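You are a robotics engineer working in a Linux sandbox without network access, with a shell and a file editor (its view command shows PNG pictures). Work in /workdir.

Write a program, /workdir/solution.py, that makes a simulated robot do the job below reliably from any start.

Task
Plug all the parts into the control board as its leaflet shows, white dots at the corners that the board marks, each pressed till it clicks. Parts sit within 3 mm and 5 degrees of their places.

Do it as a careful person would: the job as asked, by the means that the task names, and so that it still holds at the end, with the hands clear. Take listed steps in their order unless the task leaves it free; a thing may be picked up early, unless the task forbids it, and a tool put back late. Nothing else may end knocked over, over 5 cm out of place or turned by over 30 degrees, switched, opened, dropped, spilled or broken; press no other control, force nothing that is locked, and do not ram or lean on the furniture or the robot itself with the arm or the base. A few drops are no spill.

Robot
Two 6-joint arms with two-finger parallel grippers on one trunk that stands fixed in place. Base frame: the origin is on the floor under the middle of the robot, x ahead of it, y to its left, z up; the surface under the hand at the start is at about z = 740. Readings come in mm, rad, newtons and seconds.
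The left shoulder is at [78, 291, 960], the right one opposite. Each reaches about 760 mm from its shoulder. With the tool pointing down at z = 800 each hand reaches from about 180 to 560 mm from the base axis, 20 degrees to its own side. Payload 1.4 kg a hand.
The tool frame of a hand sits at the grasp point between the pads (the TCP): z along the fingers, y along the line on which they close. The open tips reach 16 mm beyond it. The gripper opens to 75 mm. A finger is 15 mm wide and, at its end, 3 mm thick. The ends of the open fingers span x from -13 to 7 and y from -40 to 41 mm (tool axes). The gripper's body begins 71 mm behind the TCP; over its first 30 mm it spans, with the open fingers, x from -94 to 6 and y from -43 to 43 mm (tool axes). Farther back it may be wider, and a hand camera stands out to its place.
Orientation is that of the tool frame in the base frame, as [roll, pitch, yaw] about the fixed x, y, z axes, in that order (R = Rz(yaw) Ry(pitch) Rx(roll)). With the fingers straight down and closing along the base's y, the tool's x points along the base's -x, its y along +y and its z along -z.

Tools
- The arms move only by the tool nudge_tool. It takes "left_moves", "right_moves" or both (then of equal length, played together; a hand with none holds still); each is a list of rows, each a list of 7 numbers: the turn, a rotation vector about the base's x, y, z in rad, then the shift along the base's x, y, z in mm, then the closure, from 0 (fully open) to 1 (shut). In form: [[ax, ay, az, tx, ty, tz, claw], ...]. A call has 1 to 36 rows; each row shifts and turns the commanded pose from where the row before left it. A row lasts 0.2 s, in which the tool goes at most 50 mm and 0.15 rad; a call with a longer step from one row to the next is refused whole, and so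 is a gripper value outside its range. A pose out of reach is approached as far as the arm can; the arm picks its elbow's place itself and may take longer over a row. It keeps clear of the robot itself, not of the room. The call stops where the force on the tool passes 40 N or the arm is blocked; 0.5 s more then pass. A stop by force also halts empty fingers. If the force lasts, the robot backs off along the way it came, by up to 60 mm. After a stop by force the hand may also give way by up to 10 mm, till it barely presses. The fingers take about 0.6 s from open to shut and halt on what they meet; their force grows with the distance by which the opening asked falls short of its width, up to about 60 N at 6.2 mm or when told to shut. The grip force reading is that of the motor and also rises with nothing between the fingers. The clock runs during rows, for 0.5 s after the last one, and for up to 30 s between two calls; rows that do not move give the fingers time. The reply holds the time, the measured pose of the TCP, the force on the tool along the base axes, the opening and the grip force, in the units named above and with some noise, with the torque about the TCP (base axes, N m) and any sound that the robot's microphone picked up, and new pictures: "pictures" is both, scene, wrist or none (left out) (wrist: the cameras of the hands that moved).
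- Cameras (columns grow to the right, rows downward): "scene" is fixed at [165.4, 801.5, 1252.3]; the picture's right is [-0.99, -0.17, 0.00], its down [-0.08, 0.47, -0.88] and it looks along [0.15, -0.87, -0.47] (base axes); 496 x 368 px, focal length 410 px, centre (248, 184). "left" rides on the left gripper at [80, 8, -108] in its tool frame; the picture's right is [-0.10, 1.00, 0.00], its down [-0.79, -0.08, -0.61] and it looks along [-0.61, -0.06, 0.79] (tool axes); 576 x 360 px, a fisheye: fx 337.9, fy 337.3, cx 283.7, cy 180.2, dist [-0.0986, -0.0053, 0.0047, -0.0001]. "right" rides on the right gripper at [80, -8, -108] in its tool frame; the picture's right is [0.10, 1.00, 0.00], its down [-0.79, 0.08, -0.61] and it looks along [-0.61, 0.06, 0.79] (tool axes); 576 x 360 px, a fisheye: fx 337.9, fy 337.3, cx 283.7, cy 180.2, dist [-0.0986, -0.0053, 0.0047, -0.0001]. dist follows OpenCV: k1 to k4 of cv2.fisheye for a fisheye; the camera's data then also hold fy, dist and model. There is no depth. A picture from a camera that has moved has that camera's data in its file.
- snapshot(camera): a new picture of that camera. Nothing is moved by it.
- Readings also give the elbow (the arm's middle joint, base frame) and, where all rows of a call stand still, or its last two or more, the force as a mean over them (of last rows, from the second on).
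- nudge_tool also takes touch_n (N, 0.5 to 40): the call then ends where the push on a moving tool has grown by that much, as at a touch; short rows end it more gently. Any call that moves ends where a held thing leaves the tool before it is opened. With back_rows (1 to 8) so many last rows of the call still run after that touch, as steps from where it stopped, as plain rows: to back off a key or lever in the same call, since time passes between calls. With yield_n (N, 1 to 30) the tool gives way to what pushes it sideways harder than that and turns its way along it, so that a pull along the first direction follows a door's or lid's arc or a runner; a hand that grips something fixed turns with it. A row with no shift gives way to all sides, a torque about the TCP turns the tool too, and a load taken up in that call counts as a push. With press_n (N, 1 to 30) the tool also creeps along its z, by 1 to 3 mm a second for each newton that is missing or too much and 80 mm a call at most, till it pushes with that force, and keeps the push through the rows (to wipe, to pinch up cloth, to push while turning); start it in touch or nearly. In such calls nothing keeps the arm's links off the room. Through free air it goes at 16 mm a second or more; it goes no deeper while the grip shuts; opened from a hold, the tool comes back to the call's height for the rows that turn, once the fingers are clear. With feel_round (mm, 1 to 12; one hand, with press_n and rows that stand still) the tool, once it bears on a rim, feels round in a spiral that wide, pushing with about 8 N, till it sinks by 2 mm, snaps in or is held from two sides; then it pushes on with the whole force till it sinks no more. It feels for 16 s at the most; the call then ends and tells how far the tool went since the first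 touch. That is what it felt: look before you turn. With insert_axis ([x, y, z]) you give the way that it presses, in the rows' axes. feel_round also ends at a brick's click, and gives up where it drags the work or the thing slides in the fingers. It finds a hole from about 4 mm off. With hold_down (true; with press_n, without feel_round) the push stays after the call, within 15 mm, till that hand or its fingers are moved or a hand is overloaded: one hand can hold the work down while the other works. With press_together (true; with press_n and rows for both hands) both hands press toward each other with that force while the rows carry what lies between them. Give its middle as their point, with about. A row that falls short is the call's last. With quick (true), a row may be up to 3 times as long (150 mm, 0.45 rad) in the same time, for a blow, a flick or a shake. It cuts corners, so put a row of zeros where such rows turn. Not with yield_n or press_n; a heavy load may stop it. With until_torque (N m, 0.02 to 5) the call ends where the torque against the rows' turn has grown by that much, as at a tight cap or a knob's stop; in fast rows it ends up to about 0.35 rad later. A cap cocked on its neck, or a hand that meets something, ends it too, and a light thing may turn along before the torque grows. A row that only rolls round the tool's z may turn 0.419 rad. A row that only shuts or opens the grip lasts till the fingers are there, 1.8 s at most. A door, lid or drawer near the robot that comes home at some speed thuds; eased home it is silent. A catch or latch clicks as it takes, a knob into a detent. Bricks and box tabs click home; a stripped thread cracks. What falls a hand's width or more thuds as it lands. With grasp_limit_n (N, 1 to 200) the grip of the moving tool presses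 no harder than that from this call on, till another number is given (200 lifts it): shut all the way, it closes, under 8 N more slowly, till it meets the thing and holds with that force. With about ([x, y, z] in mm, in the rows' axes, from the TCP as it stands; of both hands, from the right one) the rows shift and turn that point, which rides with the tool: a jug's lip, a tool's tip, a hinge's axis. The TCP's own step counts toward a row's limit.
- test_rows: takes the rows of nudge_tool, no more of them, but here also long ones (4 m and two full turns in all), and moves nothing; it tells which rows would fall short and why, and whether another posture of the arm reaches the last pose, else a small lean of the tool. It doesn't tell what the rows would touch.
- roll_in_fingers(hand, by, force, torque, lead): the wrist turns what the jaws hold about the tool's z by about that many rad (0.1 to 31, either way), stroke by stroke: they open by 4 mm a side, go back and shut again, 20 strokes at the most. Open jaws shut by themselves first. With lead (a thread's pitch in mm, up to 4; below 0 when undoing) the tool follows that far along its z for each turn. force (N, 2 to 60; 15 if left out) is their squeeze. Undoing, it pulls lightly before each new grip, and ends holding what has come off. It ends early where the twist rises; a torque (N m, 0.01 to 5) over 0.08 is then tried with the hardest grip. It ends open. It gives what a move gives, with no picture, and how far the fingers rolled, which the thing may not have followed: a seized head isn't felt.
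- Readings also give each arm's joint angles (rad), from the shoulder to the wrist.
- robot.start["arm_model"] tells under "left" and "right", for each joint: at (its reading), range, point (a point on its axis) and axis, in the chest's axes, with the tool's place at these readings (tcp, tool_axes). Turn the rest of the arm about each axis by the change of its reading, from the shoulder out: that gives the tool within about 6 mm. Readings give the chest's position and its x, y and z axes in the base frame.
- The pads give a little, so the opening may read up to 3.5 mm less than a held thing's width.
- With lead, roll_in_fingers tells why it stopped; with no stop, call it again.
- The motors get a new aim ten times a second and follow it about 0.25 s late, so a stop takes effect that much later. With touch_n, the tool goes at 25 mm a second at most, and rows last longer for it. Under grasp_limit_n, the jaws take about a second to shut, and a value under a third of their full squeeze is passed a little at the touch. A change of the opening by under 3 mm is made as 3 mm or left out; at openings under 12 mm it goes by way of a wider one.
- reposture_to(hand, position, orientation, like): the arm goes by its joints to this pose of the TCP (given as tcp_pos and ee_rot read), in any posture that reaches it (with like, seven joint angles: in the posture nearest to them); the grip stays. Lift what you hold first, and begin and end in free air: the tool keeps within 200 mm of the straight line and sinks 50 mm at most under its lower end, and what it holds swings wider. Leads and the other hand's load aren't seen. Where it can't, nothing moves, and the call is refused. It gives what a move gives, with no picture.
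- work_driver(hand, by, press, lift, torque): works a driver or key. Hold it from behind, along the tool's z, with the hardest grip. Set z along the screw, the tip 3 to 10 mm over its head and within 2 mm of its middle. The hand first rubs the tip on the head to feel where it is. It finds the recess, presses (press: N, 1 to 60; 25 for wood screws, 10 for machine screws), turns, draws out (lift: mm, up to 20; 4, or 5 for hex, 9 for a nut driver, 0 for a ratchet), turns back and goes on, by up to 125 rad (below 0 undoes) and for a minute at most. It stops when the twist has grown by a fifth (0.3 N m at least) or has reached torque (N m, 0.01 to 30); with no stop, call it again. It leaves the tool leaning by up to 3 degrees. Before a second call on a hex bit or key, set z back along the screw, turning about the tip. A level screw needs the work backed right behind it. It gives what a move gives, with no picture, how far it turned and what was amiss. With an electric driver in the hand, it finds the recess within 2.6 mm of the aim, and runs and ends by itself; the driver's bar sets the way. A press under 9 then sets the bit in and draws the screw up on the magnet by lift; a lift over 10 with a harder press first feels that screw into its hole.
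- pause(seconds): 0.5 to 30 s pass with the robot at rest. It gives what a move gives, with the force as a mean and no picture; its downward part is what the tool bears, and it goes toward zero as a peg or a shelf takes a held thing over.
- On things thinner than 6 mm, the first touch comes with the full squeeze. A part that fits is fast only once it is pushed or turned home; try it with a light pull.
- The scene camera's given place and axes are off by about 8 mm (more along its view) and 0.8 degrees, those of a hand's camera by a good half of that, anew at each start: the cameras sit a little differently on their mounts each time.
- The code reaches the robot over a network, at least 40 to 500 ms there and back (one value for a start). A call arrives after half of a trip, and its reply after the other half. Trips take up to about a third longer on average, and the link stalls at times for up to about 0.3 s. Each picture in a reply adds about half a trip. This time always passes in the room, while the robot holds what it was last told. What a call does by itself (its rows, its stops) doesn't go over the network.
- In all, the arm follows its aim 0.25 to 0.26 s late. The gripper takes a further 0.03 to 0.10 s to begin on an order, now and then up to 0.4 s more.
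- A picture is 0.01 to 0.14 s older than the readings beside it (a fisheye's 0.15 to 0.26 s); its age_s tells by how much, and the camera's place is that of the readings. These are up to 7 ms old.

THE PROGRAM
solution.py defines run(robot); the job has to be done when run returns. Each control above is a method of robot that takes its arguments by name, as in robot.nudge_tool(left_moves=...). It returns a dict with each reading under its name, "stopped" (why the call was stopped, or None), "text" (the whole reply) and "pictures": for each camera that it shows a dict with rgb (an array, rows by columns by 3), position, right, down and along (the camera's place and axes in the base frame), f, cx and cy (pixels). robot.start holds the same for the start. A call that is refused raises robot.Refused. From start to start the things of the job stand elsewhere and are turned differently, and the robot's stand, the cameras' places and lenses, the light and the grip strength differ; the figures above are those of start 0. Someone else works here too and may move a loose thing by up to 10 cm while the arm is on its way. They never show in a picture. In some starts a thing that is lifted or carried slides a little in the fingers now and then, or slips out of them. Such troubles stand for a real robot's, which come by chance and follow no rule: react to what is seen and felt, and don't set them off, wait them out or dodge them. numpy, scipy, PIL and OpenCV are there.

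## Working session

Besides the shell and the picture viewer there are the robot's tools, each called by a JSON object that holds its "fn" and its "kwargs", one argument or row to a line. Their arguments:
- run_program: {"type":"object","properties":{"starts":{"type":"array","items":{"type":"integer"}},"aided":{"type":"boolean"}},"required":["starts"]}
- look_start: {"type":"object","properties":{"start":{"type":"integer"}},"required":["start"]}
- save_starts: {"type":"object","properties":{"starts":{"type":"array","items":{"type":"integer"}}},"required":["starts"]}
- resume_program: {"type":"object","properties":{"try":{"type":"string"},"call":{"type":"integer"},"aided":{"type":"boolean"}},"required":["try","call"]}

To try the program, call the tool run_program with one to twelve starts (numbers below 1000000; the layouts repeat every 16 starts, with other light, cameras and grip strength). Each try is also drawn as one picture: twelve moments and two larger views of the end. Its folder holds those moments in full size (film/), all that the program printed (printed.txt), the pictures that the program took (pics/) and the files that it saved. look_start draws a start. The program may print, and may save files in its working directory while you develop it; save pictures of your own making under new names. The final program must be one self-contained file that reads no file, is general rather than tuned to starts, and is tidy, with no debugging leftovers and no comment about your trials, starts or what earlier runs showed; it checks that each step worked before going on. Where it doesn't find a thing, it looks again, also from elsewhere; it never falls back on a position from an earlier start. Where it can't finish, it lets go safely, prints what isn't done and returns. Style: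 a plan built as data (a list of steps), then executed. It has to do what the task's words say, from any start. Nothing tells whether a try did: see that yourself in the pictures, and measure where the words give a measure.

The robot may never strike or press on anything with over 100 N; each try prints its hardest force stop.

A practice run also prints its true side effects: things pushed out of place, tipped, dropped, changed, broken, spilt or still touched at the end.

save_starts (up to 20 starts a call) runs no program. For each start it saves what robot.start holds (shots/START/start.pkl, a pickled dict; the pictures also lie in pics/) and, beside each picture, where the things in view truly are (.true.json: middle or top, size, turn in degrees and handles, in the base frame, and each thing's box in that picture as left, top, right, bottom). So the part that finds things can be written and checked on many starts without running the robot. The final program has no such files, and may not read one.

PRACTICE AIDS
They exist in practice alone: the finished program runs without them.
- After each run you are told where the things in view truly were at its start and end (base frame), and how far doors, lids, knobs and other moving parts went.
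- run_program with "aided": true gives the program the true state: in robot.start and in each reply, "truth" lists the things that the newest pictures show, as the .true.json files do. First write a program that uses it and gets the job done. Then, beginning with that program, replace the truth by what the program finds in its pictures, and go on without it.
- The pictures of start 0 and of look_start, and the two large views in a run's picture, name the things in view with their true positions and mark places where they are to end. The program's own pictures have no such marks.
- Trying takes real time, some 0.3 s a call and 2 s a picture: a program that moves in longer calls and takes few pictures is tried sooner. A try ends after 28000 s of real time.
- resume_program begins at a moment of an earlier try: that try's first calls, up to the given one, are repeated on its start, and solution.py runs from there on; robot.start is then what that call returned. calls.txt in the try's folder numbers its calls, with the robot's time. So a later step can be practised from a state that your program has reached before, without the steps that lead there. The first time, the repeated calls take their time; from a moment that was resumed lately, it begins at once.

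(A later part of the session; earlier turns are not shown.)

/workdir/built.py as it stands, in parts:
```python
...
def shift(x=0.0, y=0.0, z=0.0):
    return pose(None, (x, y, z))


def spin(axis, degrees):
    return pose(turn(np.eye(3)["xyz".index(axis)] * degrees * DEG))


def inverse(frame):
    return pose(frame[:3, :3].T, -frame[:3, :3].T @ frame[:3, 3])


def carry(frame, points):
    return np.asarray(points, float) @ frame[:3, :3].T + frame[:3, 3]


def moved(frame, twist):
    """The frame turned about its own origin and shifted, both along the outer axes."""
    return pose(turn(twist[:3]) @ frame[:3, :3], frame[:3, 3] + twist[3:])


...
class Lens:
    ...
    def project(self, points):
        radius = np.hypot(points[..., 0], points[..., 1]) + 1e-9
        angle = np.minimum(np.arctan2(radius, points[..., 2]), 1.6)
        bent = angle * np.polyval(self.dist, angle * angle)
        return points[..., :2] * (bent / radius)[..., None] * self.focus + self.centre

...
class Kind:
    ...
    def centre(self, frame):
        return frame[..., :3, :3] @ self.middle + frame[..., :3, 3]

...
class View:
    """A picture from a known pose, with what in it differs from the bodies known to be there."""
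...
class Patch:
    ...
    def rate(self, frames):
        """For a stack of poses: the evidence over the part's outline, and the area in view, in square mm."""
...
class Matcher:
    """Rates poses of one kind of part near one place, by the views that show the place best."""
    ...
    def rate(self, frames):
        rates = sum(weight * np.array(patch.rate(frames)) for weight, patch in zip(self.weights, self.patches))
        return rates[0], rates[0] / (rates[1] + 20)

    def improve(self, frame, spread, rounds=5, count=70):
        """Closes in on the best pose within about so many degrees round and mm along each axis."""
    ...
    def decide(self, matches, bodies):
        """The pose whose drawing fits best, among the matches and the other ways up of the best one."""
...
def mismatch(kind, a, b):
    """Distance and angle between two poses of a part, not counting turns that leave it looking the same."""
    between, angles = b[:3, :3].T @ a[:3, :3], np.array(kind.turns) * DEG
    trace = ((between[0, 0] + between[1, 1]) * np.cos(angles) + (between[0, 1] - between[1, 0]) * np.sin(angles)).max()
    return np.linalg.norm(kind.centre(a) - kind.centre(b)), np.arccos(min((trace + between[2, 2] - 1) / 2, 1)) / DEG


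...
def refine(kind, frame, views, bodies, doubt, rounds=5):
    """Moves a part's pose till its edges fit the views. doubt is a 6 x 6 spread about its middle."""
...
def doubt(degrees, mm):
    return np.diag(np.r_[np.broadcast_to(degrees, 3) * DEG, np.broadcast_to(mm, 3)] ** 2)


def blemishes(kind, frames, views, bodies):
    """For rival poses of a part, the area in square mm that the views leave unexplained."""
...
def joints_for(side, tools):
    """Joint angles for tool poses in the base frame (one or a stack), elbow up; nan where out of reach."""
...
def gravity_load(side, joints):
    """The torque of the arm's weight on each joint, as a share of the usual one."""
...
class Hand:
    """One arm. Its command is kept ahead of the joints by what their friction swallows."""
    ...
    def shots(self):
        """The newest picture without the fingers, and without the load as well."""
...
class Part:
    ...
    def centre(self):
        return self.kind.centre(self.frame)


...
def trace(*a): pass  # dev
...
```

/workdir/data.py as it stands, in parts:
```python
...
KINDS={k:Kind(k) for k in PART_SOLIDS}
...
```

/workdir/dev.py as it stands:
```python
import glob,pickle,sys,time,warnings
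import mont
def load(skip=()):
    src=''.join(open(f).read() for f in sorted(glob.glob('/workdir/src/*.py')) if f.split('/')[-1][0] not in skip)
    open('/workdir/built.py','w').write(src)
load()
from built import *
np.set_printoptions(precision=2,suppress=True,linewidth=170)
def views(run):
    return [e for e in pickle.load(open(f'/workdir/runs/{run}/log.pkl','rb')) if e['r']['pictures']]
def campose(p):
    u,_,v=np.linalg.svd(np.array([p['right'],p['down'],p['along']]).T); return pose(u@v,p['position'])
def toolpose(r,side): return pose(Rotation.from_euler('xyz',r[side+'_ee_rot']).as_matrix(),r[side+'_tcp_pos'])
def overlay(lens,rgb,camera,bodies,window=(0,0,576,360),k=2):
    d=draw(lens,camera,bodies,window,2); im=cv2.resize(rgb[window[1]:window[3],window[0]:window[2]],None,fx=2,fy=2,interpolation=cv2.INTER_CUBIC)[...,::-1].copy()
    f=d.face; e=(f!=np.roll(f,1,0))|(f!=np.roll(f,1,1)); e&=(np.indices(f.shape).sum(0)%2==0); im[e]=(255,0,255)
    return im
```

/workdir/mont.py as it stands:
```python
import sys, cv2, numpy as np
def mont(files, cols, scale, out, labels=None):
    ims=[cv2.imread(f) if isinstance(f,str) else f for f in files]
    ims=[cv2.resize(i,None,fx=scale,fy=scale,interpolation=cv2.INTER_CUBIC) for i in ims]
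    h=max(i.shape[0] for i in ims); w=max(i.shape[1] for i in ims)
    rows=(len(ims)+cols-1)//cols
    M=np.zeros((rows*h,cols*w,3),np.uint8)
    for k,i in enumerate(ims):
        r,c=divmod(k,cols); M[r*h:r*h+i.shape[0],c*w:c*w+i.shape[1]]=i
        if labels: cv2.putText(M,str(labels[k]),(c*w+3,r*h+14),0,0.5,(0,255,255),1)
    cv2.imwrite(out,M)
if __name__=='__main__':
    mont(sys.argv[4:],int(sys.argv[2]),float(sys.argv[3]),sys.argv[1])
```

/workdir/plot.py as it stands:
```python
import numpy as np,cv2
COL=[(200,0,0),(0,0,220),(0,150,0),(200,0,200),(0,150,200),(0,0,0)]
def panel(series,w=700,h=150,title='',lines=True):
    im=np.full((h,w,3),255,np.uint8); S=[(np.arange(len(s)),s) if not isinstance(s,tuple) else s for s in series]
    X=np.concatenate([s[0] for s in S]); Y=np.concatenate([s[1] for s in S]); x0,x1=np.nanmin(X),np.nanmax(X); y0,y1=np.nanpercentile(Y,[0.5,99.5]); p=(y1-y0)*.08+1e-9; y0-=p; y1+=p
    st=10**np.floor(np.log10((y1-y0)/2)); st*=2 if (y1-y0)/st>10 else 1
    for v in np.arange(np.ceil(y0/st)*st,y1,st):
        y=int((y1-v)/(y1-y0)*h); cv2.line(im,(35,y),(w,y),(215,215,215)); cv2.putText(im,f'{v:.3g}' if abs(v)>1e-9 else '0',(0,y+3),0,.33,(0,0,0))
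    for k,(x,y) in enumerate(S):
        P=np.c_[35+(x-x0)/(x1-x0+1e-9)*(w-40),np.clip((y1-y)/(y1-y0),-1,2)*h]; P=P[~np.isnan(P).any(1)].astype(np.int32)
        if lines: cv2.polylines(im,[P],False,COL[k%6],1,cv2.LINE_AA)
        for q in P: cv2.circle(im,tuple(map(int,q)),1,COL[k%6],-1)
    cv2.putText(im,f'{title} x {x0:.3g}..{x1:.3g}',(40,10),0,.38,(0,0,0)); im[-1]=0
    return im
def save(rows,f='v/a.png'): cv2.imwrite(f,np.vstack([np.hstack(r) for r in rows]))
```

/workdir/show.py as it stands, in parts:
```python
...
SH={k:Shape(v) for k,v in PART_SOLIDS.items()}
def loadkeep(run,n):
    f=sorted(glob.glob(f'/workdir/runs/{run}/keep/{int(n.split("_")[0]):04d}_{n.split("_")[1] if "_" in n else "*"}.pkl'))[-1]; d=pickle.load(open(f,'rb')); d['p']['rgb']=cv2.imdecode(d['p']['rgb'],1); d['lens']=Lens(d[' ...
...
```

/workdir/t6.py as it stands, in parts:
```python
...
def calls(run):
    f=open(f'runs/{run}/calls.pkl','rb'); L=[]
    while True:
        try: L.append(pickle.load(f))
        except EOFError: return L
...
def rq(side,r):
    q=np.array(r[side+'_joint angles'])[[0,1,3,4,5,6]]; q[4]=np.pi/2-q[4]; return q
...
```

```bash
cd /workdir; cat > t7.py <<'EOF'
from dev import *
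for run in sys.argv[1:]:
    D=pickle.load(open(f'runs/{run}/exp.pkl','rb')); V=np.array([d[:2] for d in D]); E=np.array([d[2] for d in D])
    st=lambda e:f"lat med {np.median(np.hypot(e[:,3],e[:,4])):.2f} p90 {np.percentile(np.hypot(e[:,3],e[:,4]),90):.2f} z {e[:,5].mean():.2f}+-{e[:,5].std():.2f} tilt {np.linalg.norm(e[:,:3],axis=1).mean():.2f} q rms {np.sqrt((e[:,6:]**2).mean(0))}"
    print(run,'hover',st(E[:,0]))
    for v in sorted(set(V[:,0])): print(v,st(E[V[:,0]==v,1]))
    for p in (0,1):
        for k in range(2,E.shape[1]): print('trim',p,k,st(E[V[:,1]==p,k]))
EOF
python3 t7.py 017_start2 017_start5; grep -m3 -o "{.*}" runs/017_start*/replies.txt | tail -1; for s in 2 5; do grep "^#" runs/017_start$s/replies.txt | tail -1; done
```

```text
017_start2 hover lat med 1.80 p90 4.01 z -1.18+-2.60 tilt 0.78 q rms [0.29 0.55 0.74 0.69 0.52 0.4 ]
0 lat med 1.87 p90 2.99 z 0.75+-2.51 tilt 0.41 q rms [0.22 0.45 0.6  0.46 0.24 0.22]
1 lat med 1.17 p90 1.82 z 0.97+-1.48 tilt 0.62 q rms [0.26 0.6  0.89 0.91 0.49 0.32]
2 lat med 1.43 p90 3.20 z 1.11+-1.61 tilt 0.75 q rms [0.25 0.77 1.34 1.22 0.44 0.3 ]
3 lat med 1.33 p90 3.69 z 0.53+-2.48 tilt 0.90 q rms [0.24 0.74 0.9  0.97 0.63 0.35]
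4 lat med 1.86 p90 3.42 z 1.28+-1.93 tilt 0.78 q rms [0.25 0.76 1.38 1.24 0.45 0.45]
trim 0 2 lat med 0.96 p90 2.37 z -0.23+-1.75 tilt 0.79 q rms [0.22 0.64 0.96 1.07 0.48 0.39]
trim 0 3 lat med 0.72 p90 1.27 z 0.15+-1.46 tilt 0.79 q rms [0.21 0.66 0.97 0.99 0.47 0.45]
trim 1 2 lat med 1.08 p90 3.20 z 0.11+-1.86 tilt 0.89 q rms [0.21 0.72 1.   1.09 0.45 0.42]
trim 1 3 lat med 0.81 p90 3.06 z -0.17+-1.93 tilt 0.82 q rms [0.2  0.61 0.99 1.05 0.46 0.44]
017_start5 hover lat med 1.46 p90 2.36 z -1.39+-1.86 tilt 0.71 q rms [0.28 0.51 0.61 0.61 0.51 0.33]
0 lat med 0.83 p90 1.55 z 0.73+-1.26 tilt 0.31 q rms [0.12 0.17 0.26 0.27 0.19 0.23]
1 lat med 1.00 p90 2.39 z 1.30+-0.85 tilt 0.49 q rms [0.19 0.31 0.53 0.55 0.36 0.29]
2 lat med 1.79 p90 2.46 z 0.76+-1.03 tilt 0.60 q rms [0.22 0.3  0.31 0.62 0.36 0.24]
3 lat med 1.42 p90 2.79 z -0.59+-1.90 tilt 0.83 q rms [0.23 0.61 0.8  0.88 0.53 0.31]
4 lat med 1.27 p90 2.42 z 1.16+-1.39 tilt 0.83 q rms [0.24 0.65 1.23 1.19 0.56 0.43]
trim 0 2 lat med 0.78 p90 2.14 z 0.14+-1.54 tilt 0.57 q rms [0.19 0.38 0.69 0.71 0.42 0.37]
trim 0 3 lat med 0.60 p90 0.93 z 0.08+-1.08 tilt 0.59 q rms [0.19 0.39 0.69 0.72 0.44 0.38]
trim 1 2 lat med 0.86 p90 3.53 z 0.56+-1.36 tilt 0.77 q rms [0.2  0.54 0.81 0.88 0.41 0.46]
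trim 1 3 lat med 0.82 p90 2.38 z 0.14+-1.61 tilt 0.71 q rms [0.2  0.56 0.81 0.89 0.39 0.38]
runs/017_start5/replies.txt:{'left_moves': 17}
#442 nudge_tool {'right_moves': 3}
#442 nudge_tool {'left_moves': 3}
```

```bash
cd /workdir; cat > t8.py <<'EOF'
from t6 import *
from plot import *
rows=[[] for _ in range(6)]
for run,s in(('017_start2','right'),('017_start5','left')):
    L=calls(run); T=toolpose(L[0][2],s); D=[]
    for n,k,r in L[1:]:
        Cs=[joints_for(s,T)]
        for row in k.get(s+'_moves',[]): T=moved(T,np.array(row[:6])); Cs.append(joints_for(s,T))
        q=joints_for(s,toolpose(r,s)); d=np.diff(Cs,axis=0); d=d[np.abs(d).max(1)>1e-6] if len(d) else d
        D.append((Cs[-1],q,gravity_load(s,q),d[-1] if len(d) else np.zeros(6)))
    C,Q,G,LD=np.array(D).transpose(1,0,2); S=(C-Q)/DEG; dq=np.r_[np.zeros((1,6)),np.diff(Q,axis=0)]/DEG
    for j in range(6):
        ok=(np.abs(dq[:,j])>.3)&(np.abs(dq[:,j])<8)&(np.sign(LD[:,j])==np.sign(dq[:,j])); sg=np.sign(dq[:,j])
        rows[j]+=[panel([(np.flatnonzero(ok&(sg==k)),S[ok&(sg==k),j]) for k in(1,-1)],350,lines=False),panel([((G if j else Q)[ok&(sg==k),j],S[ok&(sg==k),j]) for k in(1,-1)],350,lines=False)]
save(rows)
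EOF
python3 t8.py
```

```text
(no output)
```

View /workdir/v/a.png

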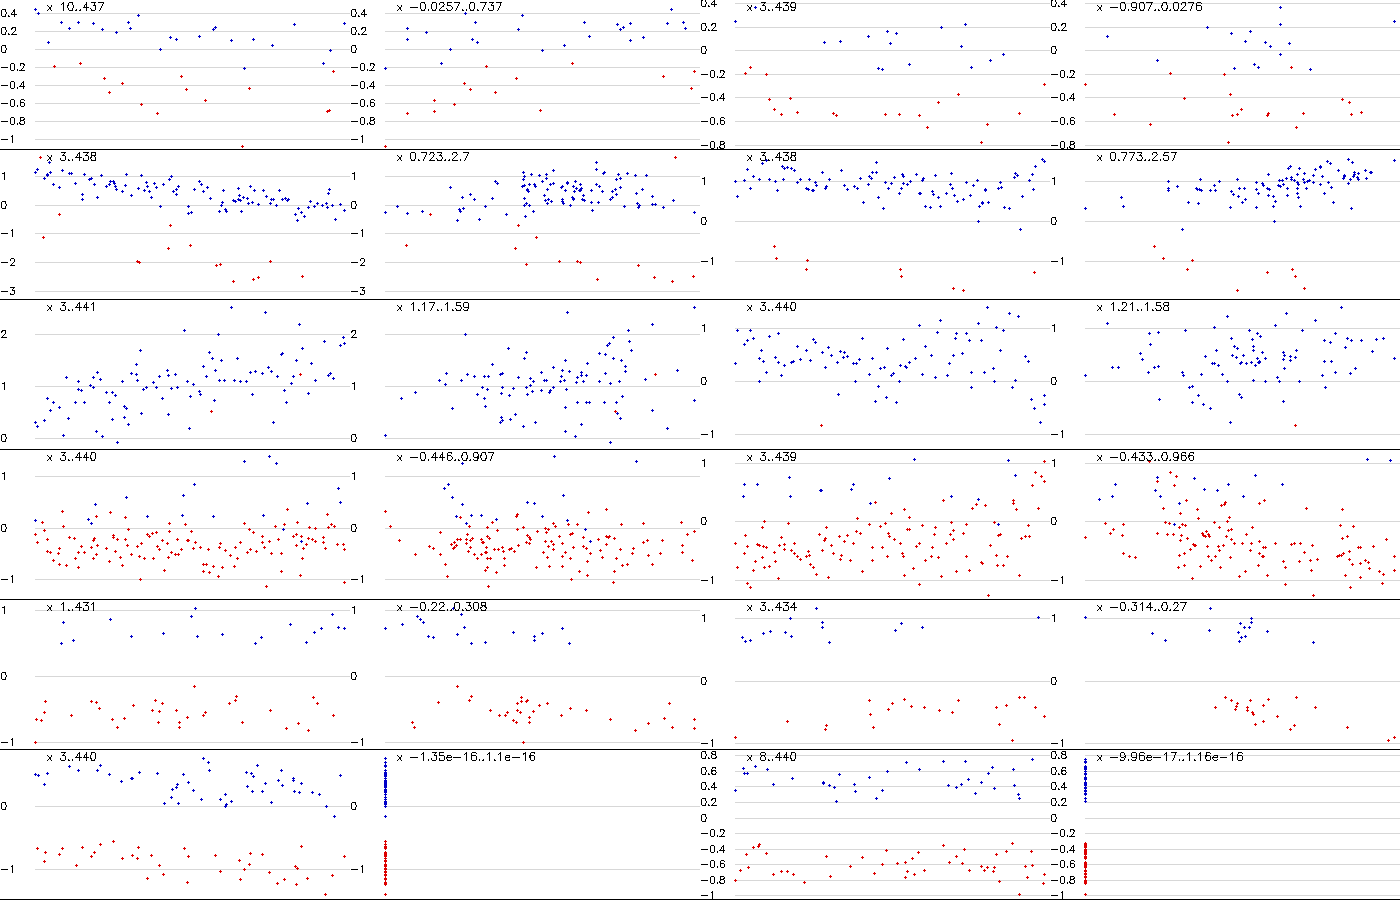

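```bash
cd /workdir; grep -hE "PLAN|entered|leaned|seated|rim" runs/013_start4/trace.txt | cut -d' ' -f1,4- | cut -c1-110 | head -90
```

```text
21 PLAN processor left True 2.07 y -0.00 -0.00 [0.00 0.00 26.90]
36 entered [-0.01 0.01 0.07 -0.08 0.61 4.62]
37 leaned [0.09 -0.11 -0.11 -0.52 0.28 0.14]
40 seated [-0.14 -0.50 0.14 0.69 -0.24 -0.24]
43 PLAN driver left False 9.69 y 5.00 5.00 [18.09 0.00 5.05]
57 PLAN driver left False 6.50 y 50.00 -40.00 [8.95 -3.10 26.33]
70 PLAN driver left True 1.67 y 5.00 5.00 [0.10 -3.10 27.07]
85 entered [0.01 0.11 -0.13 -0.22 1.26 5.00]
86 leaned [0.02 0.12 -0.25 -0.94 0.25 1.15]
89 seated [-0.32 -0.36 -0.16 0.40 0.01 -0.25]
92 PLAN driver left False 9.13 y 0.00 -0.00 [10.00 0.00 3.50]
106 PLAN driver left False 5.55 y 50.00 -40.00 [8.95 -3.10 26.33]
120 PLAN driver left True 1.72 y 5.00 5.00 [0.10 -3.10 27.07]
134 entered [-0.12 -0.14 -0.27 -0.72 0.22 1.03]
135 leaned [-0.10 0.03 -0.21 -0.99 0.66 -0.37]
139 seated [-0.18 -0.21 0.03 0.39 0.05 -0.24]
142 PLAN regulator left True 3.05 x 10.00 10.00 [0.20 -2.87 27.78]
157 entered [0.20 0.47 0.14 -2.46 1.02 7.49]
158 leaned [-0.02 0.49 0.02 -3.67 -0.38 6.87]
159 rim [0.04 0.58 0.02 -3.33 -0.21 7.47]
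165 entered [-0.88 -1.23 0.18 5.17 -4.48 19.50]
166 leaned [-0.14 -0.14 0.30 0.99 0.91 4.26]
169 seated [-0.17 -0.03 0.14 0.16 -0.68 -1.02]
173 PLAN receiver right True 1.25 x 45.00 45.00 [0.00 -3.89 18.28]
188 entered [0.01 -0.49 -0.15 2.35 0.47 10.65]
189 leaned [-0.32 0.01 -0.27 0.40 -2.17 6.76]
190 rim [0.34 -0.04 -0.11 -0.43 -0.54 7.89]
196 entered [0.28 -1.02 -0.09 3.44 0.99 11.49]
197 leaned [-0.17 -0.21 -0.25 1.80 -1.44 5.73]
198 rim [0.44 -0.26 -0.08 1.92 -0.87 7.83]
204 entered [0.76 -1.14 0.21 5.01 3.52 17.18]
205 leaned [-0.15 -0.11 0.04 0.52 1.08 5.28]
206 rim [0.45 -0.33 -0.17 3.78 0.22 7.86]
211 PLAN relay left False 6.00 y 0.01 0.00 [19.00 0.00 15.35]
223 PLAN relay left True 2.11 y -34.98 55.00 [12.25 0.00 25.76]
238 entered [-0.14 -0.45 0.18 1.72 -0.38 7.58]
239 leaned [0.07 0.16 -0.07 -0.70 -0.87 4.62]
243 seated [0.17 1.04 0.40 0.97 0.39 -0.25]
246 PLAN relay left False 5.90 y 19.01 40.00 [12.26 0.00 5.07]
258 PLAN relay left True 2.24 y -34.99 55.00 [12.25 0.00 25.76]
271 PLAN relay left True 4.61 x -40.01 50.00 [0.00 -8.03 26.00]
286 entered [-0.12 -0.14 -0.08 0.19 -1.38 7.36]
287 leaned [0.08 0.01 -0.12 -0.18 -0.01 5.43]
288 rim [-0.02 -0.22 -0.17 0.07 -2.18 6.23]
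294 entered [-0.15 -1.33 -0.02 6.08 -1.72 12.35]
295 leaned [-0.20 -0.08 0.00 -0.46 -1.12 4.77]
298 seated [-0.45 -0.13 0.24 0.15 -1.72 -0.41]
302 PLAN grey terminal right False 11.05 y 30.00 30.00 [14.76 0.00 19.80]
315 PLAN grey terminal left False 6.95 y 50.00 -40.00 [12.86 0.00 27.73]
329 PLAN grey terminal left True 1.82 x -25.00 -25.00 [2.95 -0.67 27.56]
344 entered [-0.29 -1.27 -0.45 5.63 -2.26 13.81]
345 leaned [0.97 -0.13 0.15 -1.08 2.10 0.43]
348 seated [0.63 -1.00 0.21 -0.88 0.26 -0.97]
357 PLAN orange terminal right False 6.75 y 50.00 -40.00 [12.86 0.00 27.73]
372 PLAN orange terminal left True 1.44 x -5.00 -5.00 [2.95 -0.10 27.32]
389 entered [-0.18 -0.03 -0.06 -0.90 0.33 5.17]
390 leaned [0.05 0.00 0.06 -1.20 1.67 4.37]
393 seated [0.18 -0.20 -0.20 -0.76 -0.08 -0.69]
396 PLAN green terminal left False 8.47 y 50.00 -40.00 [12.86 0.00 27.73]
410 PLAN green terminal left True 1.46 x -5.00 -5.00 [2.95 0.10 27.32]
423 entered [-0.39 -0.60 -0.18 1.82 -1.40 9.47]
424 leaned [-0.45 0.33 0.10 -0.91 0.05 3.11]
427 seated [-0.59 0.77 0.31 -0.63 -0.70 -0.62]
430 PLAN green terminal left False 11.29 z 25.00 25.00 [14.73 5.49 11.25]
443 PLAN green terminal left False 6.60 y 50.00 -40.00 [12.86 0.00 27.73]
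457 PLAN green terminal left True 1.47 x 0.00 -0.00 [2.95 -1.50 27.25]
471 entered [0.19 -0.04 -0.11 0.09 0.66 7.99]
472 leaned [-0.07 0.28 0.07 -0.94 0.88 0.18]
475 seated [-0.27 0.36 -0.08 -0.54 -0.36 -0.43]
479 PLAN red fuse right False 6.53 y -5.00 -5.00 [14.31 0.00 17.76]
491 PLAN red fuse right True 2.79 y -35.00 55.00 [14.34 0.00 25.04]
506 entered [-0.03 0.07 0.00 0.28 0.47 8.70]
507 leaned [0.05 0.41 0.20 -1.17 1.19 5.32]
508 rim [0.28 0.19 -0.03 0.19 -0.02 6.34]
514 entered [0.47 -0.44 -0.07 1.71 2.02 14.53]
515 leaned [0.05 0.32 0.35 -2.06 1.41 4.34]
519 seated [0.46 0.24 0.38 0.19 0.00 0.02]
522 PLAN orange fuse right False 7.74 y 15.00 15.00 [15.07 0.00 20.59]
535 PLAN orange fuse right False 7.87 y 20.00 20.00 [-15.04 0.00 20.47]
550 PLAN orange fuse left True 3.80 y -34.99 55.00 [-14.34 0.00 25.04]
565 entered [-0.07 -0.60 -0.10 0.15 -1.16 8.49]
566 leaned [0.01 -0.09 0.08 -0.68 0.76 5.05]
567 rim [0.03 -0.48 0.12 0.50 0.12 6.33]
573 entered [0.00 -0.19 0.07 1.18 0.37 8.48]
574 leaned [-0.09 0.01 -0.34 -1.37 -1.52 5.59]
575 rim [-0.16 -0.26 0.14 0.47 0.09 6.52]
581 entered [0.15 -0.47 0.21 0.66 0.90 7.28]
582 leaned [-0.03 -0.14 0.05 -0.34 0.67 4.70]
586 seated [-0.03 0.28 0.40 0.54 0.07 0.09]
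590 PLAN green fuse right False 14.26 y 50.00 -40.00 [-12.77 0.00 23.22]
```

```bash
cd /workdir; cat data.py truth.py | head -80; ls cache | head -40
```

```text
from dev import *
import truth
cv2.setNumThreads(1)
SH={k:Shape(v) for k,v in PART_SOLIDS.items()}
KINDS={k:Kind(k) for k in PART_SOLIDS}
def cached(n): return pickle.load(open(f'/workdir/cache/{n}.pkl','rb'))
def true_pose(kind,x,n):
    s=SH[kind]; R=spin('z',x['yaw']+90)@spin('y',-90 if x['tilt']>60 else 0); mid=(s.low.min(0)+s.high.max(0))/2
    b=truth.BOARDS[n]; c=np.array(x['centre'])-[b[0],b[1],748]
    T=shift(*c)@R@shift(*-mid)
    if x['tilt'] in(0,90):
        lo=carry(T,s.lattice)[...,2].min()
        if abs(lo)<1.5: T=shift(z=-lo)@T
    return T
def true_parts(n): return [(k,true_pose(k,x,n),x['tilt']) for k,x in truth.things(n)]
def getviews(n):
    C=cached(n); lens={s:Lens([v for v in C if v['side']==s][0]['p']) for s in('left','right')}
    return [View(Shot(lens[v['side']],v['p']['rgb'],np.unpackbits(v['clear']).reshape(360,576)),v['cam'],[BENCH]) for v in C if v['a']>.6]
import json,glob,numpy as np
BOARDS={0:(415,30),1:(465,80),2:(415,-20),3:(515,-120),4:(465,80),5:(415,-70),6:(515,-20),7:(515,30),8:(465,80),9:(465,-70),10:(565,-70),11:(515,30),12:(415,30),13:(415,-120),14:(465,-120),15:(415,80)}
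KIND={'processor module':'processor','regulator module':'regulator','receiver module':'receiver','motor driver':'driver','plug-in relay':'relay','green blade fuse':'green fuse','orange blade fuse':'orange fuse','red blade fuse':'red fuse','two-way terminal block':'green terminal','three-way terminal block':'orange terminal','four-way terminal block':'grey terminal','speed knob':'knob'}
def things(n):
    out={}
    for f in glob.glob(f'/workdir/shots/{n}/pics/*.true.json'):
        for x in json.load(open(f))['things']:
            if x['name'] in KIND: out[(KIND[x['name']],tuple(x['centre']))]=x
    return [(k[0],v) for k,v in sorted(out.items())]
if __name__=='__main__':
    for n in range(16):
        b=BOARDS[n]; T=things(n)
        print(n,b,len(T),' | '.join(f"{k[:3]+k.split()[-1][:1] if ' ' in k else k[:4]} {x['centre'][0]-b[0]:.0f},{x['centre'][1]-b[1]:.0f} y{x['yaw']:.0f} t{x['tilt']}" for k,x in T))
0.pkl
1.pkl
10.pkl
11.pkl
12.pkl
13.pkl
14.pkl
2.pkl
3.pkl
4.pkl
5.pkl
6.pkl
7.pkl
8.pkl
9.pkl
found0.pkl
found1.pkl
found10.pkl
found11.pkl
found12.pkl
found13.pkl
found14.pkl
found2.pkl
found3.pkl
found4.pkl
found5.pkl
found6.pkl
found7.pkl
found8.pkl
found9.pkl
```

```bash
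cd /workdir; ls runs | tr '\n' ' '; ls runs/013_start1/keep | wc -l; grep -hE " (inspect|search)" runs/013_start[14]/trace.txt | cut -d' ' -f1,4- | awk '{printf "%s; ", $0} END{print ""}' | sed 's/inspect //g; s/terminal/t/g; s/True/T/g'; grep -hE " grip " runs/013_start1/trace.txt | cut -d' ' -f1,5- | awk '{print $1,$2,$3,$10,$11,$12,$13,$14,$15}' | tr '\n' ';'; grep -A22 "PLAN knob" runs/013_start4/trace.txt | tail -1;  tail -12 runs/013_start4/trace.txt | cut -c1-150
```

```text
002_start5 003_start0 004_start0 005_start0 005_start1 006_start1 007_start2 007_start3 007_start5 008_start0 008_start1 008_start10 008_start11 008_start12 008_start13 008_start14 008_start4 008_start6 008_start7 008_start8 008_start9 009_start0 010_start1 011_start1 012_start1 013_start1 013_start4 014_start20 014_start36 014_start4 014_start52 015_start3 016_start2 017_start2 017_start5 150
21 processor 0.42 0.86 [0.52 2.31] T; 42 driver 0.42 0.85 [0.46 0.71] T; 56 driver 0.43 0.72 [1.04 0.05] T; 71 driver 0.36 0.82 [1.50 0.18] T; 92 driver 0.55 0.85 [0.36 0.77] T; 106 driver 0.37 0.80 [1.57 0.85] T; 128 regulator 0.60 0.85 [0.45 1.97] T; 149 receiver 0.43 0.90 [0.58 3.48] T; 163 receiver 0.58 0.83 [0.44 0.82] T; 203 relay 0.66 0.87 [0.64 2.17] T; 217 relay 0.59 0.87 [1.06 0.30] T; 257 relay 0.48 0.88 [0.20 0.84] T; 271 relay 0.57 0.86 [2.18 0.64] T; 309 grey t 0.61 0.77 [1.94 1.70] T; 323 grey t 0.61 0.84 [4.15 0.14] T; 337 grey t 0.51 0.69 [0.44 0.22] T; 374 orange t 0.63 0.85 [0.24 0.60] T; 387 orange t 0.68 0.89 [1.62 1.04] T; 401 orange t 0.58 0.87 [2.71 1.38] T; 422 green t 0.48 0.77 [3.82 3.54] False; 437 green t 0.66 0.81 [2.64 1.62] T; 451 green t 0.53 0.80 [1.07 2.12] T; 474 green t 0.59 0.88 [0.98 2.13] T; 489 green t 0.52 0.77 [2.13 3.22] T; 511 red fuse 0.62 0.90 [0.90 1.07] T;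 534 orange fuse 0.47 0.88 [0.58 1.81] T; 548 orange fuse 0.52 0.81 [1.05 0.16] T; 586 green fuse 0.60 0.83 [0.98 2.72] T; 602 green fuse 0.66 0.88 [1.50 1.33] T; 616 green fuse 0.45 0.80 [1.84 0.66] T; 645 knob 0.60 0.88 [0.91 6.84] T; 21 processor 0.49 0.86 [0.82 1.78] T; 43 driver 0.26 0.82 [0.54 3.26] T; 57 driver 0.49 0.76 [2.01 0.39] T; 70 driver 0.35 0.79 [1.05 0.50] T; 92 driver 0.53 0.80 [1.12 0.98] T; 106 driver 0.46 0.57 [2.10 2.34] T; 120 driver 0.34 0.81 [1.83 0.38] T; 142 regulator 0.64 0.88 [0.50 1.05] T; 173 receiver 0.43 0.80 [2.11 0.80] T; 211 relay 0.52 0.88 [0.43 3.27] T; 223 relay 0.54 0.92 [1.25 0.04] T; 246 relay 0.22 0.84 [1.15 3.05] False; 258 relay 0.58 0.88 [1.70 1.41] T; 268 relay 0.28 0.45 [3.08 1.34] T; 270 search [0.56 [-137.32 -13.36 11.86] [-133.85 -16.69 0.00]]; 271 relay 0.56 0.87 [0.59 0.52] T; 302 grey t 0.59 0.74 [0.63 2.78] T; 315 grey t 0.60 0.89 [2.00 0.88] T; 329 grey t 0.49 0.70 [1.51 0.28] T; 352 orange t 0.55 0.53 [3.36 19.23] False; 355 search [0.58 [-150.65 45.97 7.98] [-147.29 46.80 0.00]]; 357 orange t 0.66 0.91 [0.44 1.49] T; 372 orange t 0.57 0.85 [0.33 0.27] T; 396 green t 0.60 0.83 [0.30 1.23] T; 410 green t 0.52 0.79 [1.01 0.95] T; 430 green t 0.64 0.84 [0.30 2.42] T; 443 green t 0.65 0.86 [1.43 0.64] T; 457 green t 0.51 0.81 [0.48 2.21] T; 479 red fuse 0.51 0.84 [0.50 0.48] T; 491 red fuse 0.65 0.90 [0.38 0.14] T; 522 orange fuse 0.61 0.86 [1.11 1.03] T; 532 orange fuse -0.19 0.14 [0.72 0.35] T; 534 search [0.60 [114.10 -297.47 3.68] [101.65 -284.98 0.00]]; 535 orange fuse 0.32 0.73 [0.85 0.76] T; 550 orange fuse 0.53 0.90 [1.40 0.44] T; 590 green fuse 0.64 0.83 [0.59 1.23] T; 603 green fuse 0.42 0.49 [2.29 3.15] T; 606 search [0.51 [-100.54 -127.12 14.40] [-100.00 -128.34 0.00]]; 608 green fuse 0.44 0.50 [1.49 3.93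] T; 611 search [0.50 [-100.39 -127.03 14.37] [-99.91 -128.32 0.00]]; 613 green fuse 0.41 0.50 [1.72 3.29] T; 616 search [0.50 [-100.25 -127.08 14.15] [-100.06 -128.59 0.00]]; 618 green fuse 0.41 0.53 [1.62 2.89] T; 621 search [0.51 [-100.30 -127.14 14.24] [-99.99 -128.44 0.00]]; 623 green fuse 0.42 0.49 [1.83 3.27] T; 626 search [0.52 [-100.38 -127.09 14.32] [-99.65 -128.67 0.00]]; 628 knob 0.58 0.88 [0.74 6.27] T; 
30 [0.28 0.77] [0.10 -1.22 0.07 1.17 0.11 -1.83];51 [0.42 0.75] [-0.22 -1.31 0.13 -0.36 -0.45 0.19];66 [0.20 0.44] [1.11 5.04 0.02 -0.92 0.59 -0.01];80 [0.21 0.71] [-0.04 2.07 -0.07 0.61 0.06 -0.56];101 [0.22 0.69] [0.43 -0.28 0.07 -0.73 0.48 0.47];116 [0.26 0.67] [-0.23 3.14 -0.22 0.84 0.17 -0.40];137 [0.02 0.69] [0.23 -0.35 -0.33 0.53 0.12 -0.32];157 [0.26 0.90] [0.05 -1.74 -0.27 -0.76 -0.08 0.34];172 [-0.23 0.49] [-0.60 -3.08 0.41 -1.70 -0.36 1.01];179 [-0.19 0.44] [-0.73 -3.33 0.66 -1.24 -0.58 1.07];187 [-0.20 0.42] [-0.69 -3.50 0.48 -1.43 -1.30 1.19];212 [0.32 0.75] [0.25 2.05 -0.01 -0.64 0.06 0.09];227 [0.11 0.94] [-0.08 -5.80 0.14 -0.93 -0.13 -0.02];234 [-0.05 0.87] [-0.19 -1.66 0.39 0.09 0.10 0.13];242 [-0.04 0.85] [-0.07 -1.18 0.17 0.05 0.17 0.13];266 [0.23 0.86] [0.10 -3.86 0.07 -0.91 -0.06 -0.67];279 [0.06 0.82] [-0.07 2.16 0.18 0.39 0.01 -0.37];286 [0.04 0.75] [-0.08 -2.11 0.11 0.36 0.02 -0.64];294 [0.03 0.79] [-0.04 -4.09 0.07 0.35 -0.01 -0.62];317 [0.38 0.73] [-0.07 4.51 0.05 -0.72 0.01 1.11];332 [0.64 0.71] [-0.36 -3.49 -0.13 -0.68 -0.30 -0.28];346 [0.29 0.78] [0.25 4.34 -0.02 -0.28 0.01 -0.07];353 [0.22 0.86] [0.19 5.48 -0.10 -0.06 -0.02 -0.27];361 [0.18 0.88] [0.14 4.94 -0.03 -0.08 -0.01 -0.25];369 [0.29 0.83] [0.04 3.12 -0.09 0.02 -0.02 -0.16];381 [0.42 0.73] [0.20 -1.67 -0.02 -0.93 0.10 1.05];396 [0.37 0.84] [-0.30 -2.46 0.07 -1.33 -0.11 1.40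];410 [0.20 0.76] [-0.43 -3.74 0.15 -0.53 -0.11 0.40];431 [0.21 0.78] [0.03 2.17 -0.09 -0.22 -0.08 -0.02];446 [0.42 0.81] [-0.09 -2.59 -0.25 -0.21 -0.33 -0.33];461 [0.01 0.62] [0.02 -1.08 -0.04 -0.36 -0.01 0.02];483 [0.07 0.91] [0.07 -0.12 -0.12 -0.20 0.05 -0.10];498 [-0.07 0.53] [0.02 3.03 0.01 -0.49 0.10 -0.30];521 [0.17 0.77] [0.22 -1.96 -0.39 -0.16 0.05 0.07];542 [0.47 0.85] [0.13 -0.69 -0.21 -0.50 0.19 0.42];558 [0.28 0.76] [-0.43 -0.90 0.19 -0.37 0.46 -0.07];565 [0.26 0.79] [-0.54 -0.72 0.53 -0.28 1.11 0.10];573 [0.24 0.73] [-0.25 3.63 0.19 1.20 0.59 0.33];581 [0.26 0.76] [-0.32 -0.51 0.39 -0.25 0.81 0.03];595 [0.32 0.55] [-0.02 0.20 0.18 -0.05 0.01 0.12];611 [0.14 0.86] [-0.03 1.73 0.18 -0.07 0.32 0.08];624 [0.04 0.51] [0.03 -2.98 -0.02 -0.80 0.06 0.24];631 [-0.04 0.45] [-0.13 -6.62 -0.09 -1.66 -0.05 -0.45];655 [0.18 0.87] [-0.04 0.14 -0.18 -0.00 0.00 0.11];648 1661s c234 look left 0.80 [1.57 0.23]
640 1651s c234 settle 4.09 0.50 [-0.01 -0.33 -0.25 0.09 -0.05 0.05]
641 1652s c234 settle 3.74 0.57 [0.03 -0.38 -0.05 -0.13 -0.10 0.08]
642 1653s c234 settle 3.63 0.30 [-0.01 -0.30 -0.18 0.77 0.10 0.04]
643 1654s c234 above [0.43 0.76 0.05 -2.80 1.59 14.09]
644 1656s c234 entered [-0.13 -0.32 0.03 1.18 -1.26 12.49]
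645 1657s c234 leaned [0.11 -0.45 0.02 0.57 1.32 3.10]
646 1658s c234 pressed 12 [0.01 -0.67 0.12 0.51 2.27 1.95]  [-0.40 -0.40 10.80]
647 1660s c234 pressed 18 [-0.05 -0.81 0.17 0.43 2.83 0.28] snap [0.50 -0.80 16.50]
648 1661s c234 look left 0.80 [1.57 0.23]
648 1661s c234 seated [-0.49 -1.01 -0.05 0.55 0.45 2.54]
650 1665s c234 RESULT knob True
650 1665s c234 CHECKPOINT
```

```bash
cd /workdir; export OMP_NUM_THREADS=1 OPENBLAS_NUM_THREADS=1; cat > ev.py <<'EOF'
from data import *
from show import loadkeep
from types import SimpleNamespace as NS
def shot_of(d,held=None):
    h=Hand.__new__(Hand); h.lens=d['lens']; h.mount=d['mount']; h.gap=d['gap']; h.side=d['side']; h.reply={'pictures':{d['side']:d['p']}}; h.load=None
    return h.shots()[0]
def cases(run,tag):
    for l in open(f'runs/{run}/trace.txt'):
        w=l.split()
        if w[3]=='inspect': name=' '.join(w[4:6]) if w[5] in('terminal','fuse') else w[4]
        if w[3]==tag:
            d=loadkeep(run,f'{w[0]}_{tag}')
            c=[i for i,p in enumerate(d['parts']) if p[0]==name and p[1] is not None and not p[3]]
            held=[i for i in c if d['parts'][i][2] is not None]
            i=held[0] if held else min(c,key=lambda i:np.linalg.norm(d['lens'].project(carry(inverse(d['cam']),d['parts'][i][1][:3,3]))-(284,90 if tag=='inspect' else 180)))
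            bodies=[BENCH]+[(SH[k],f) for j,(k,f,g,_) in enumerate(d['parts']) if f is not None and j!=i]
            yield int(w[0]),KINDS[name],d['tool']@d['parts'][i][2] if held else d['parts'][i][1],bodies,d
EOF
cat > t9.py <<'EOF'
from ev import *
from multiprocessing import Pool
def one(run):
    out=[]
    for n,K,F,bodies,d in cases(run,'inspect'):
        v=View(shot_of(d),d['cam'],bodies); t=time.process_time()
        M=Matcher(K,[v],K.centre(F)); m0=M.improve(F,(3,3,3,1,1,1),2); m=M.decide([m0],bodies); t=time.process_time()-t
        flip=refine(K,F@shift(*K.middle)@spin('z',180)@shift(*-K.middle),[v],bodies,doubt(6,3),4)
        gone=F@shift(*K.middle)@np.diag([1e-3,1e-3,1e-3,1])
        b=blemishes(K,[F,m.frame,flip],[v],bodies)
        area=M.patches[0].rate(F[None])[1][0]
        out.append(f'{n} {K.name[:3]+K.name.split()[-1][0]} {np.round(mismatch(K,F,m.frame),0)} b{b.round()} a{area:.0f} q{m.quality:.2f} {t:.1f}s'.replace('. ',' ').replace('  ',' '))
    return out
for o in Pool(2).map(one,['013_start1','013_start4']): print('; '.join(o))
EOF
python3 t9.py
```

```text
21 prop [3 4.] b[301 286 435.] a1030 q0.38 1.4s; 42 drid [2 1.] b[187 190 289.] a601 q0.42 1.1s; 56 drid [1 4.] b[118 113 135.] a451 q0.41 1.2s; 71 drid [0 2.] b[186 190 302.] a526 q0.36 1.1s; 92 drid [1 1.] b[140 140 214.] a552 q0.55 1.1s; 106 drid [1 2.] b[191 195 308.] a520 q0.36 1.1s; 128 regr [2 1.] b[133 132 228.] a463 q0.60 1.0s; 149 recr [ 1 178.] b[224 196 197.] a853 q0.44 1.5s; 163 recr [1 3.] b[101 97 96.] a696 q0.55 1.2s; 203 relr [1 3.] b[165 156 154.] a893 q0.67 1.2s; 217 relr [1 3.] b[205 200 200.] a881 q0.60 1.1s; 257 relr [3 2.] b[236 234 233.] a896 q0.50 1.1s; 271 relr [2 0.] b[152 158 158.] a639 q0.57 1.3s; 309 gret [1 3.] b[191 188 260.] a749 q0.59 1.2s; 323 gret [5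 3.] b[205 190 313.] a902 q0.57 1.1s; 337 gret [4 3.] b[145 131 179.] a754 q0.46 1.1s; 374 orat [1 1.] b[235 235 300.] a632 q0.63 1.2s; 387 orat [3 0.] b[168 157 278.] a624 q0.67 0.9s; 401 orat [4 3.] b[158 144 230.] a597 q0.60 1.5s; 422 gret [5 5.] b[146 145 173.] a401 q0.47 1.3s; 437 gret [4 2.] b[145 141 198.] a489 q0.64 1.2s; 451 gret [3 1.] b[ 85 84 136.] a432 q0.54 1.4s; 474 gret [0 0.] b[ 84 84 147.] a484 q0.59 1.2s; 489 gret [3 2.] b[110 107 152.] a452 q0.54 1.5s; 511 redf [0 2.] b[184 182 182.] a883 q0.61 1.0s; 534 oraf [1 4.] b[217 227 225.] a908 q0.47 0.9s; 548 oraf [2 5.] b[379 390 384.] a480 q0.45 0.8s; 586 gref [2 1.] b[126 124 123.] a877 q0.61 1.1s; 602 gref [1 3.] b[158 151 151.] a891 q0.66 0.9s; 616 gref [2 2.] b[154 153 152.] a580 q0.42 0.9s; 645 knok [2 7.] b[131 124 123.] a462 q0.60 0.9s
21 prop [2 1.] b[332 327 471.] a1105 q0.49 1.1s; 43 drid [1 3.] b[230 227 295.] a495 q0.26 1.2s; 57 drid [1 3.] b[159 155 249.] a509 q0.48 1.0s; 70 drid [1 3.] b[205 207 313.] a535 q0.34 1.2s; 92 drid [0 2.] b[182 186 237.] a509 q0.51 1.2s; 106 drid [1 5.] b[200 155 260.] a531 q0.48 1.2s; 120 drid [1 2.] b[221 222 330.] a530 q0.33 1.0s; 142 regr [1 1.] b[ 65 65 155.] a434 q0.64 0.9s; 173 recr [2 0.] b[208 206 288.] a797 q0.43 1.4s; 211 relr [2 1.] b[372 366 366.] a904 q0.52 0.9s; 223 relr [0 3.] b[171 162 162.] a829 q0.57 0.8s; 246 relr [ 1 10.] b[256 259 255.] a781 q0.24 1.1s; 258 relr [2 3.] b[191 180 180.] a886 q0.58 0.9s; 268 relr [ 7 90.] b[452 184 406.] a892 q0.46 0.9s; 271 relr [3 1.] b[176 173 171.] a715 q0.53 0.9s; 302 gret [6 5.] b[207 202 262.] a779 q0.54 1.1s; 315 gret [1 1.] b[119 117 232.] a806 q0.60 0.9s; 329 gret [1 3.] b[109 109 139.] a737 q0.52 1.0s; 352 orat [ 3 18.] b[349 162 349.] a687 q0.69 1.4s; 357 orat [0 1.] b[181 180 286.] a693 q0.66 1.5s; 372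 orat [1 1.] b[208 207 265.] a545 q0.58 1.3s; 396 gret [1 4.] b[169 170 207.] a463 q0.56 1.6s; 410 gret [2 2.] b[ 91 88 127.] a423 q0.49 1.3s; 430 gret [1 2.] b[ 96 96 161.] a495 q0.64 1.4s; 443 gret [3 2.] b[ 71 69 117.] a482 q0.64 1.4s; 457 gret [1 1.] b[ 74 73 124.] a436 q0.52 1.3s; 479 redf [2 2.] b[207 202 200.] a918 q0.52 0.8s; 491 redf [1 1.] b[245 240 240.] a890 q0.65 0.8s; 522 oraf [0 2.] b[143 141 141.] a892 q0.61 0.8s; 532 oraf [ 13 167.] b[1394 808 1298.] a893 q0.40 0.8s; 535 oraf [5 4.] b[374 396 379.] a887 q0.32 0.9s; 550 oraf [0 2.] b[264 260 259.] a905 q0.52 0.9s; 590 gref [2 2.] b[382 383 382.] a891 q0.65 0.9s; 603 gref [ 4 13.] b[351 303 323.] a457 q0.32 1.0s; 608 gref [ 6 12.] b[343 298 320.] a455 q0.33 1.0s; 613 gref [ 6 13.] b[345 295 317.] a452 q0.32 1.6s; 618 gref [ 6 12.] b[352 300 321.] a453 q0.33 1.0s; 623 gref [ 5 14.] b[394 325 358.] a469 q0.35 0.9s; 628 knok [2 5.] b[154 151 150.] a469 q0.58 0.8s
```

```bash
cd /workdir; python3 - <<'EOF'
from ev import *
import mont
A=[];B=[]
for run,ns in(('013_start4',(603,532,268,106,246)),('013_start1',(163,))):
    for n,K,F,bodies,d in cases(run,'inspect'):
        if n in ns:
            u=np.clip(d['lens'].project(carry(inverse(d['cam']),K.centre(F))).astype(int),55,[576-55,360-55]); w=(u[0]-55,u[1]-55,u[0]+55,u[1]+55); rgb=d['p']['rgb']
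            B.append(overlay(d['lens'],rgb,d['cam'],bodies+[(K.shape,F)],w)[::-1,::-1]); A.append(cv2.resize(rgb[w[1]:w[3],w[0]:w[2],::-1],None,fx=2,fy=2,interpolation=cv2.INTER_CUBIC)[::-1,::-1])
mont.mont([np.ascontiguousarray(i) for i in A+B],6,1,'v/a.png',['']*12)
EOF
sed -n '/^522 /,/^535 /p' runs/013_start4/trace.txt | cut -d' ' -f1,4- | grep -v -e look -e travel| cut -c1-130;  sed -n '/^258 /,/^268 /p' runs/013_start4/trace.txt | cut -d' ' -f1,4- | grep -v -e look -e travel| cut -c1-130
```

```text
522 inspect orange fuse 0.61 0.86 [1.11 1.03] True
522 PLAN orange fuse right False 7.74 y 15.00 15.00 [15.07 0.00 20.59]
523 hover [0.65 0.86] [-0.00 0.00 0.30 0.15 -0.28 -0.02]
524 settle 2.63 0.34 [-0.12 -0.06 -0.26 0.04 -0.05 0.01]
525 settle 2.92 0.52 [-0.11 0.01 0.30 0.17 -0.05 0.15]
528 down [0.22 -0.72 -0.20 1.89 0.78 4.02]
529 closed 0.00 29.00
532 inspect orange fuse -0.19 0.14 [0.72 0.35] True
534 search [0.60 [114.10 -297.47 3.68] [101.65 -284.98 0.00]]
258 inspect relay 0.58 0.88 [1.70 1.41] True
258 PLAN relay left True 2.24 y -34.99 55.00 [12.25 0.00 25.76]
259 hover [0.32 0.90] [0.00 -0.00 -0.12 -0.01 -0.03 -0.00]
260 settle 4.39 1.29 [-0.04 -0.89 0.43 -0.93 -0.03 0.30]
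261 settle 4.77 0.49 [0.00 -0.81 0.16 0.18 -0.15 0.37]
264 down [0.58 0.65 -0.47 -5.35 1.11 -2.27]
265 closed 14.60 22.70
```

View /workdir/v/a.png

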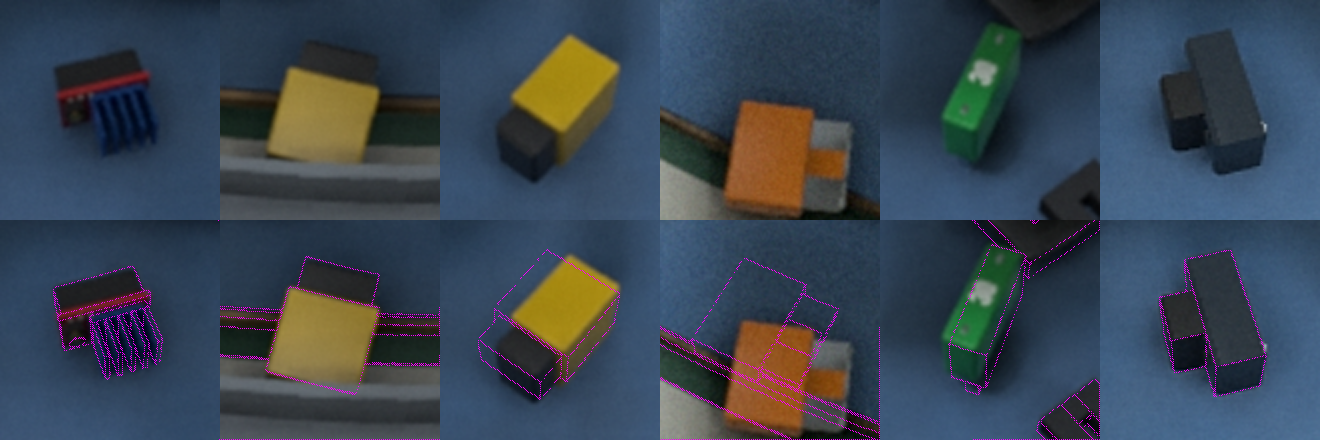

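```bash
cd /workdir; export OMP_NUM_THREADS=1 OPENBLAS_NUM_THREADS=1; cat > t8.py <<'EOF'
from t6 import *
DATA=[]
for run,s in(('017_start2','right'),('017_start5','left')):
    L=calls(run); T=toolpose(L[0][2],s); D=[]
    for n,k,r in L[1:]:
        Cs=[joints_for(s,T)]
        for row in k.get(s+'_moves',[]): T=moved(T,np.array(row[:6])); Cs.append(joints_for(s,T))
        q=(joints_for(s,toolpose(r,s))+rq(s,r))/2; d=np.diff(Cs,axis=0); d=d[np.abs(d).max(1)>1e-6] if len(d) else d
        hd=np.zeros(6)
        for x in d: hd=np.where(np.abs(x)>.02*DEG,np.sign(x),hd)
        pulse=len(d)>1 and (np.sign(d[-1])*np.sign(d[-2])<0).sum()>=1 and np.abs(d[-1]).max()<3*DEG and len(k[s+'_moves'])-len(d)==1
        D.append((Cs[-1]/DEG,q/DEG,np.abs(gravity_load(s,q)),hd,np.full(6,pulse),np.full(6,len(d))))
    DATA.append(np.array(D))
def run(D,noise=.2,per=.05,trav=.02,pf=.25,kl=(0,.33,0,0,0,0),show=False):
    f=np.array([.28,1.2,.9,.7,.65,.55]); sg=np.zeros(6); P=np.tile(np.eye(2),(6,1,1)); P[:,1,1]=(pf*f)**2; E=[]
    for a,b in zip(D,D[1:]):
        dq=b[1]-a[1]; sg=sg+b[0]-a[0]-dq; P[:,0,0]+=per**2+(trav*np.linalg.norm(dq))**2
        g=1+np.array(kl)*(b[2]-np.array([0,1.8,1.4,.4,.1,0])); slid=(np.abs(dq)>.1)&(b[4]==0)&((b[3]==np.sign(dq))|(np.abs(dq)>3)); over=np.abs(sg)>f*g
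        s=np.where(slid,b[3],np.sign(sg)); H=np.stack([np.ones(6),-s*g],1)*(slid|over)[:,None]
        y=-(H*np.c_[sg,f]).sum(1); PH=np.einsum('jab,jb->ja',P,H); K=PH/((PH*H).sum(1)+(noise*np.array([.5,1,1,1,1,1]))**2)[:,None]
        sg,f=sg+K[:,0]*y,f+K[:,1]*y; P=P-K[:,:,None]*PH[:,None]
        E.append(np.where(slid&(np.linalg.norm(dq)<12)&(b[5]>2),y,np.nan))
    if show: print('f',f)
    return np.sqrt(np.nanmean(np.array(E)[10:]**2,0))
for kw in(dict(noise=.01,pf=0,kl=np.zeros(6)),dict(noise=.01,pf=0),dict(),dict(trav=.005),dict(trav=.01,noise=.3),dict(trav=.003,per=.03,noise=.25),dict(trav=.005,per=.12),dict(trav=.005,kl=(0,.33,.5,.3,0,0))):
    print(kw,*[run(D,**kw) for D in DATA])
for D in DATA: run(D,trav=.005,show=True)
EOF
python3 t8.py
```

```text
{'noise': 0.01, 'pf': 0, 'kl': array([0., 0., 0., 0., 0., 0.])} [0.3  0.57 0.57 0.43 0.42 0.31] [ nan 0.44 0.49 0.37  nan  nan]
{'noise': 0.01, 'pf': 0} [0.3  0.7  0.57 0.43 0.42 0.31] [ nan 0.56 0.49 0.37  nan  nan]
{} [0.19 0.4  0.54 0.39 0.26 0.32] [ nan 0.27 0.44 0.32  nan  nan]
{'trav': 0.005} [0.19 0.37 0.49 0.35 0.26 0.3 ] [ nan 0.29 0.42 0.33  nan  nan]
{'trav': 0.01, 'noise': 0.3} [0.19 0.38 0.5  0.36 0.26 0.31] [ nan 0.29 0.42 0.33  nan  nan]
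{'trav': 0.003, 'per': 0.03, 'noise': 0.25} [0.2  0.37 0.45 0.32 0.27 0.28] [ nan 0.31 0.41 0.35  nan  nan]
{'trav': 0.005, 'per': 0.12} [0.18 0.38 0.5  0.36 0.26 0.3 ] [ nan 0.28 0.42 0.32  nan  nan]
{'trav': 0.005, 'kl': (0, 0.33, 0.5, 0.3, 0, 0)} [0.19 0.37 0.49 0.35 0.26 0.3 ] [ nan 0.29 0.42 0.32  nan  nan]
f [0.16 0.82 0.54 0.43 0.5  0.61]
f [12.62  0.85  0.55  0.44 15.38 56.83]/workdir/t8.py:24: RuntimeWarning: Mean of empty slice
  return np.sqrt(np.nanmean(np.array(E)[10:]**2,0))
```

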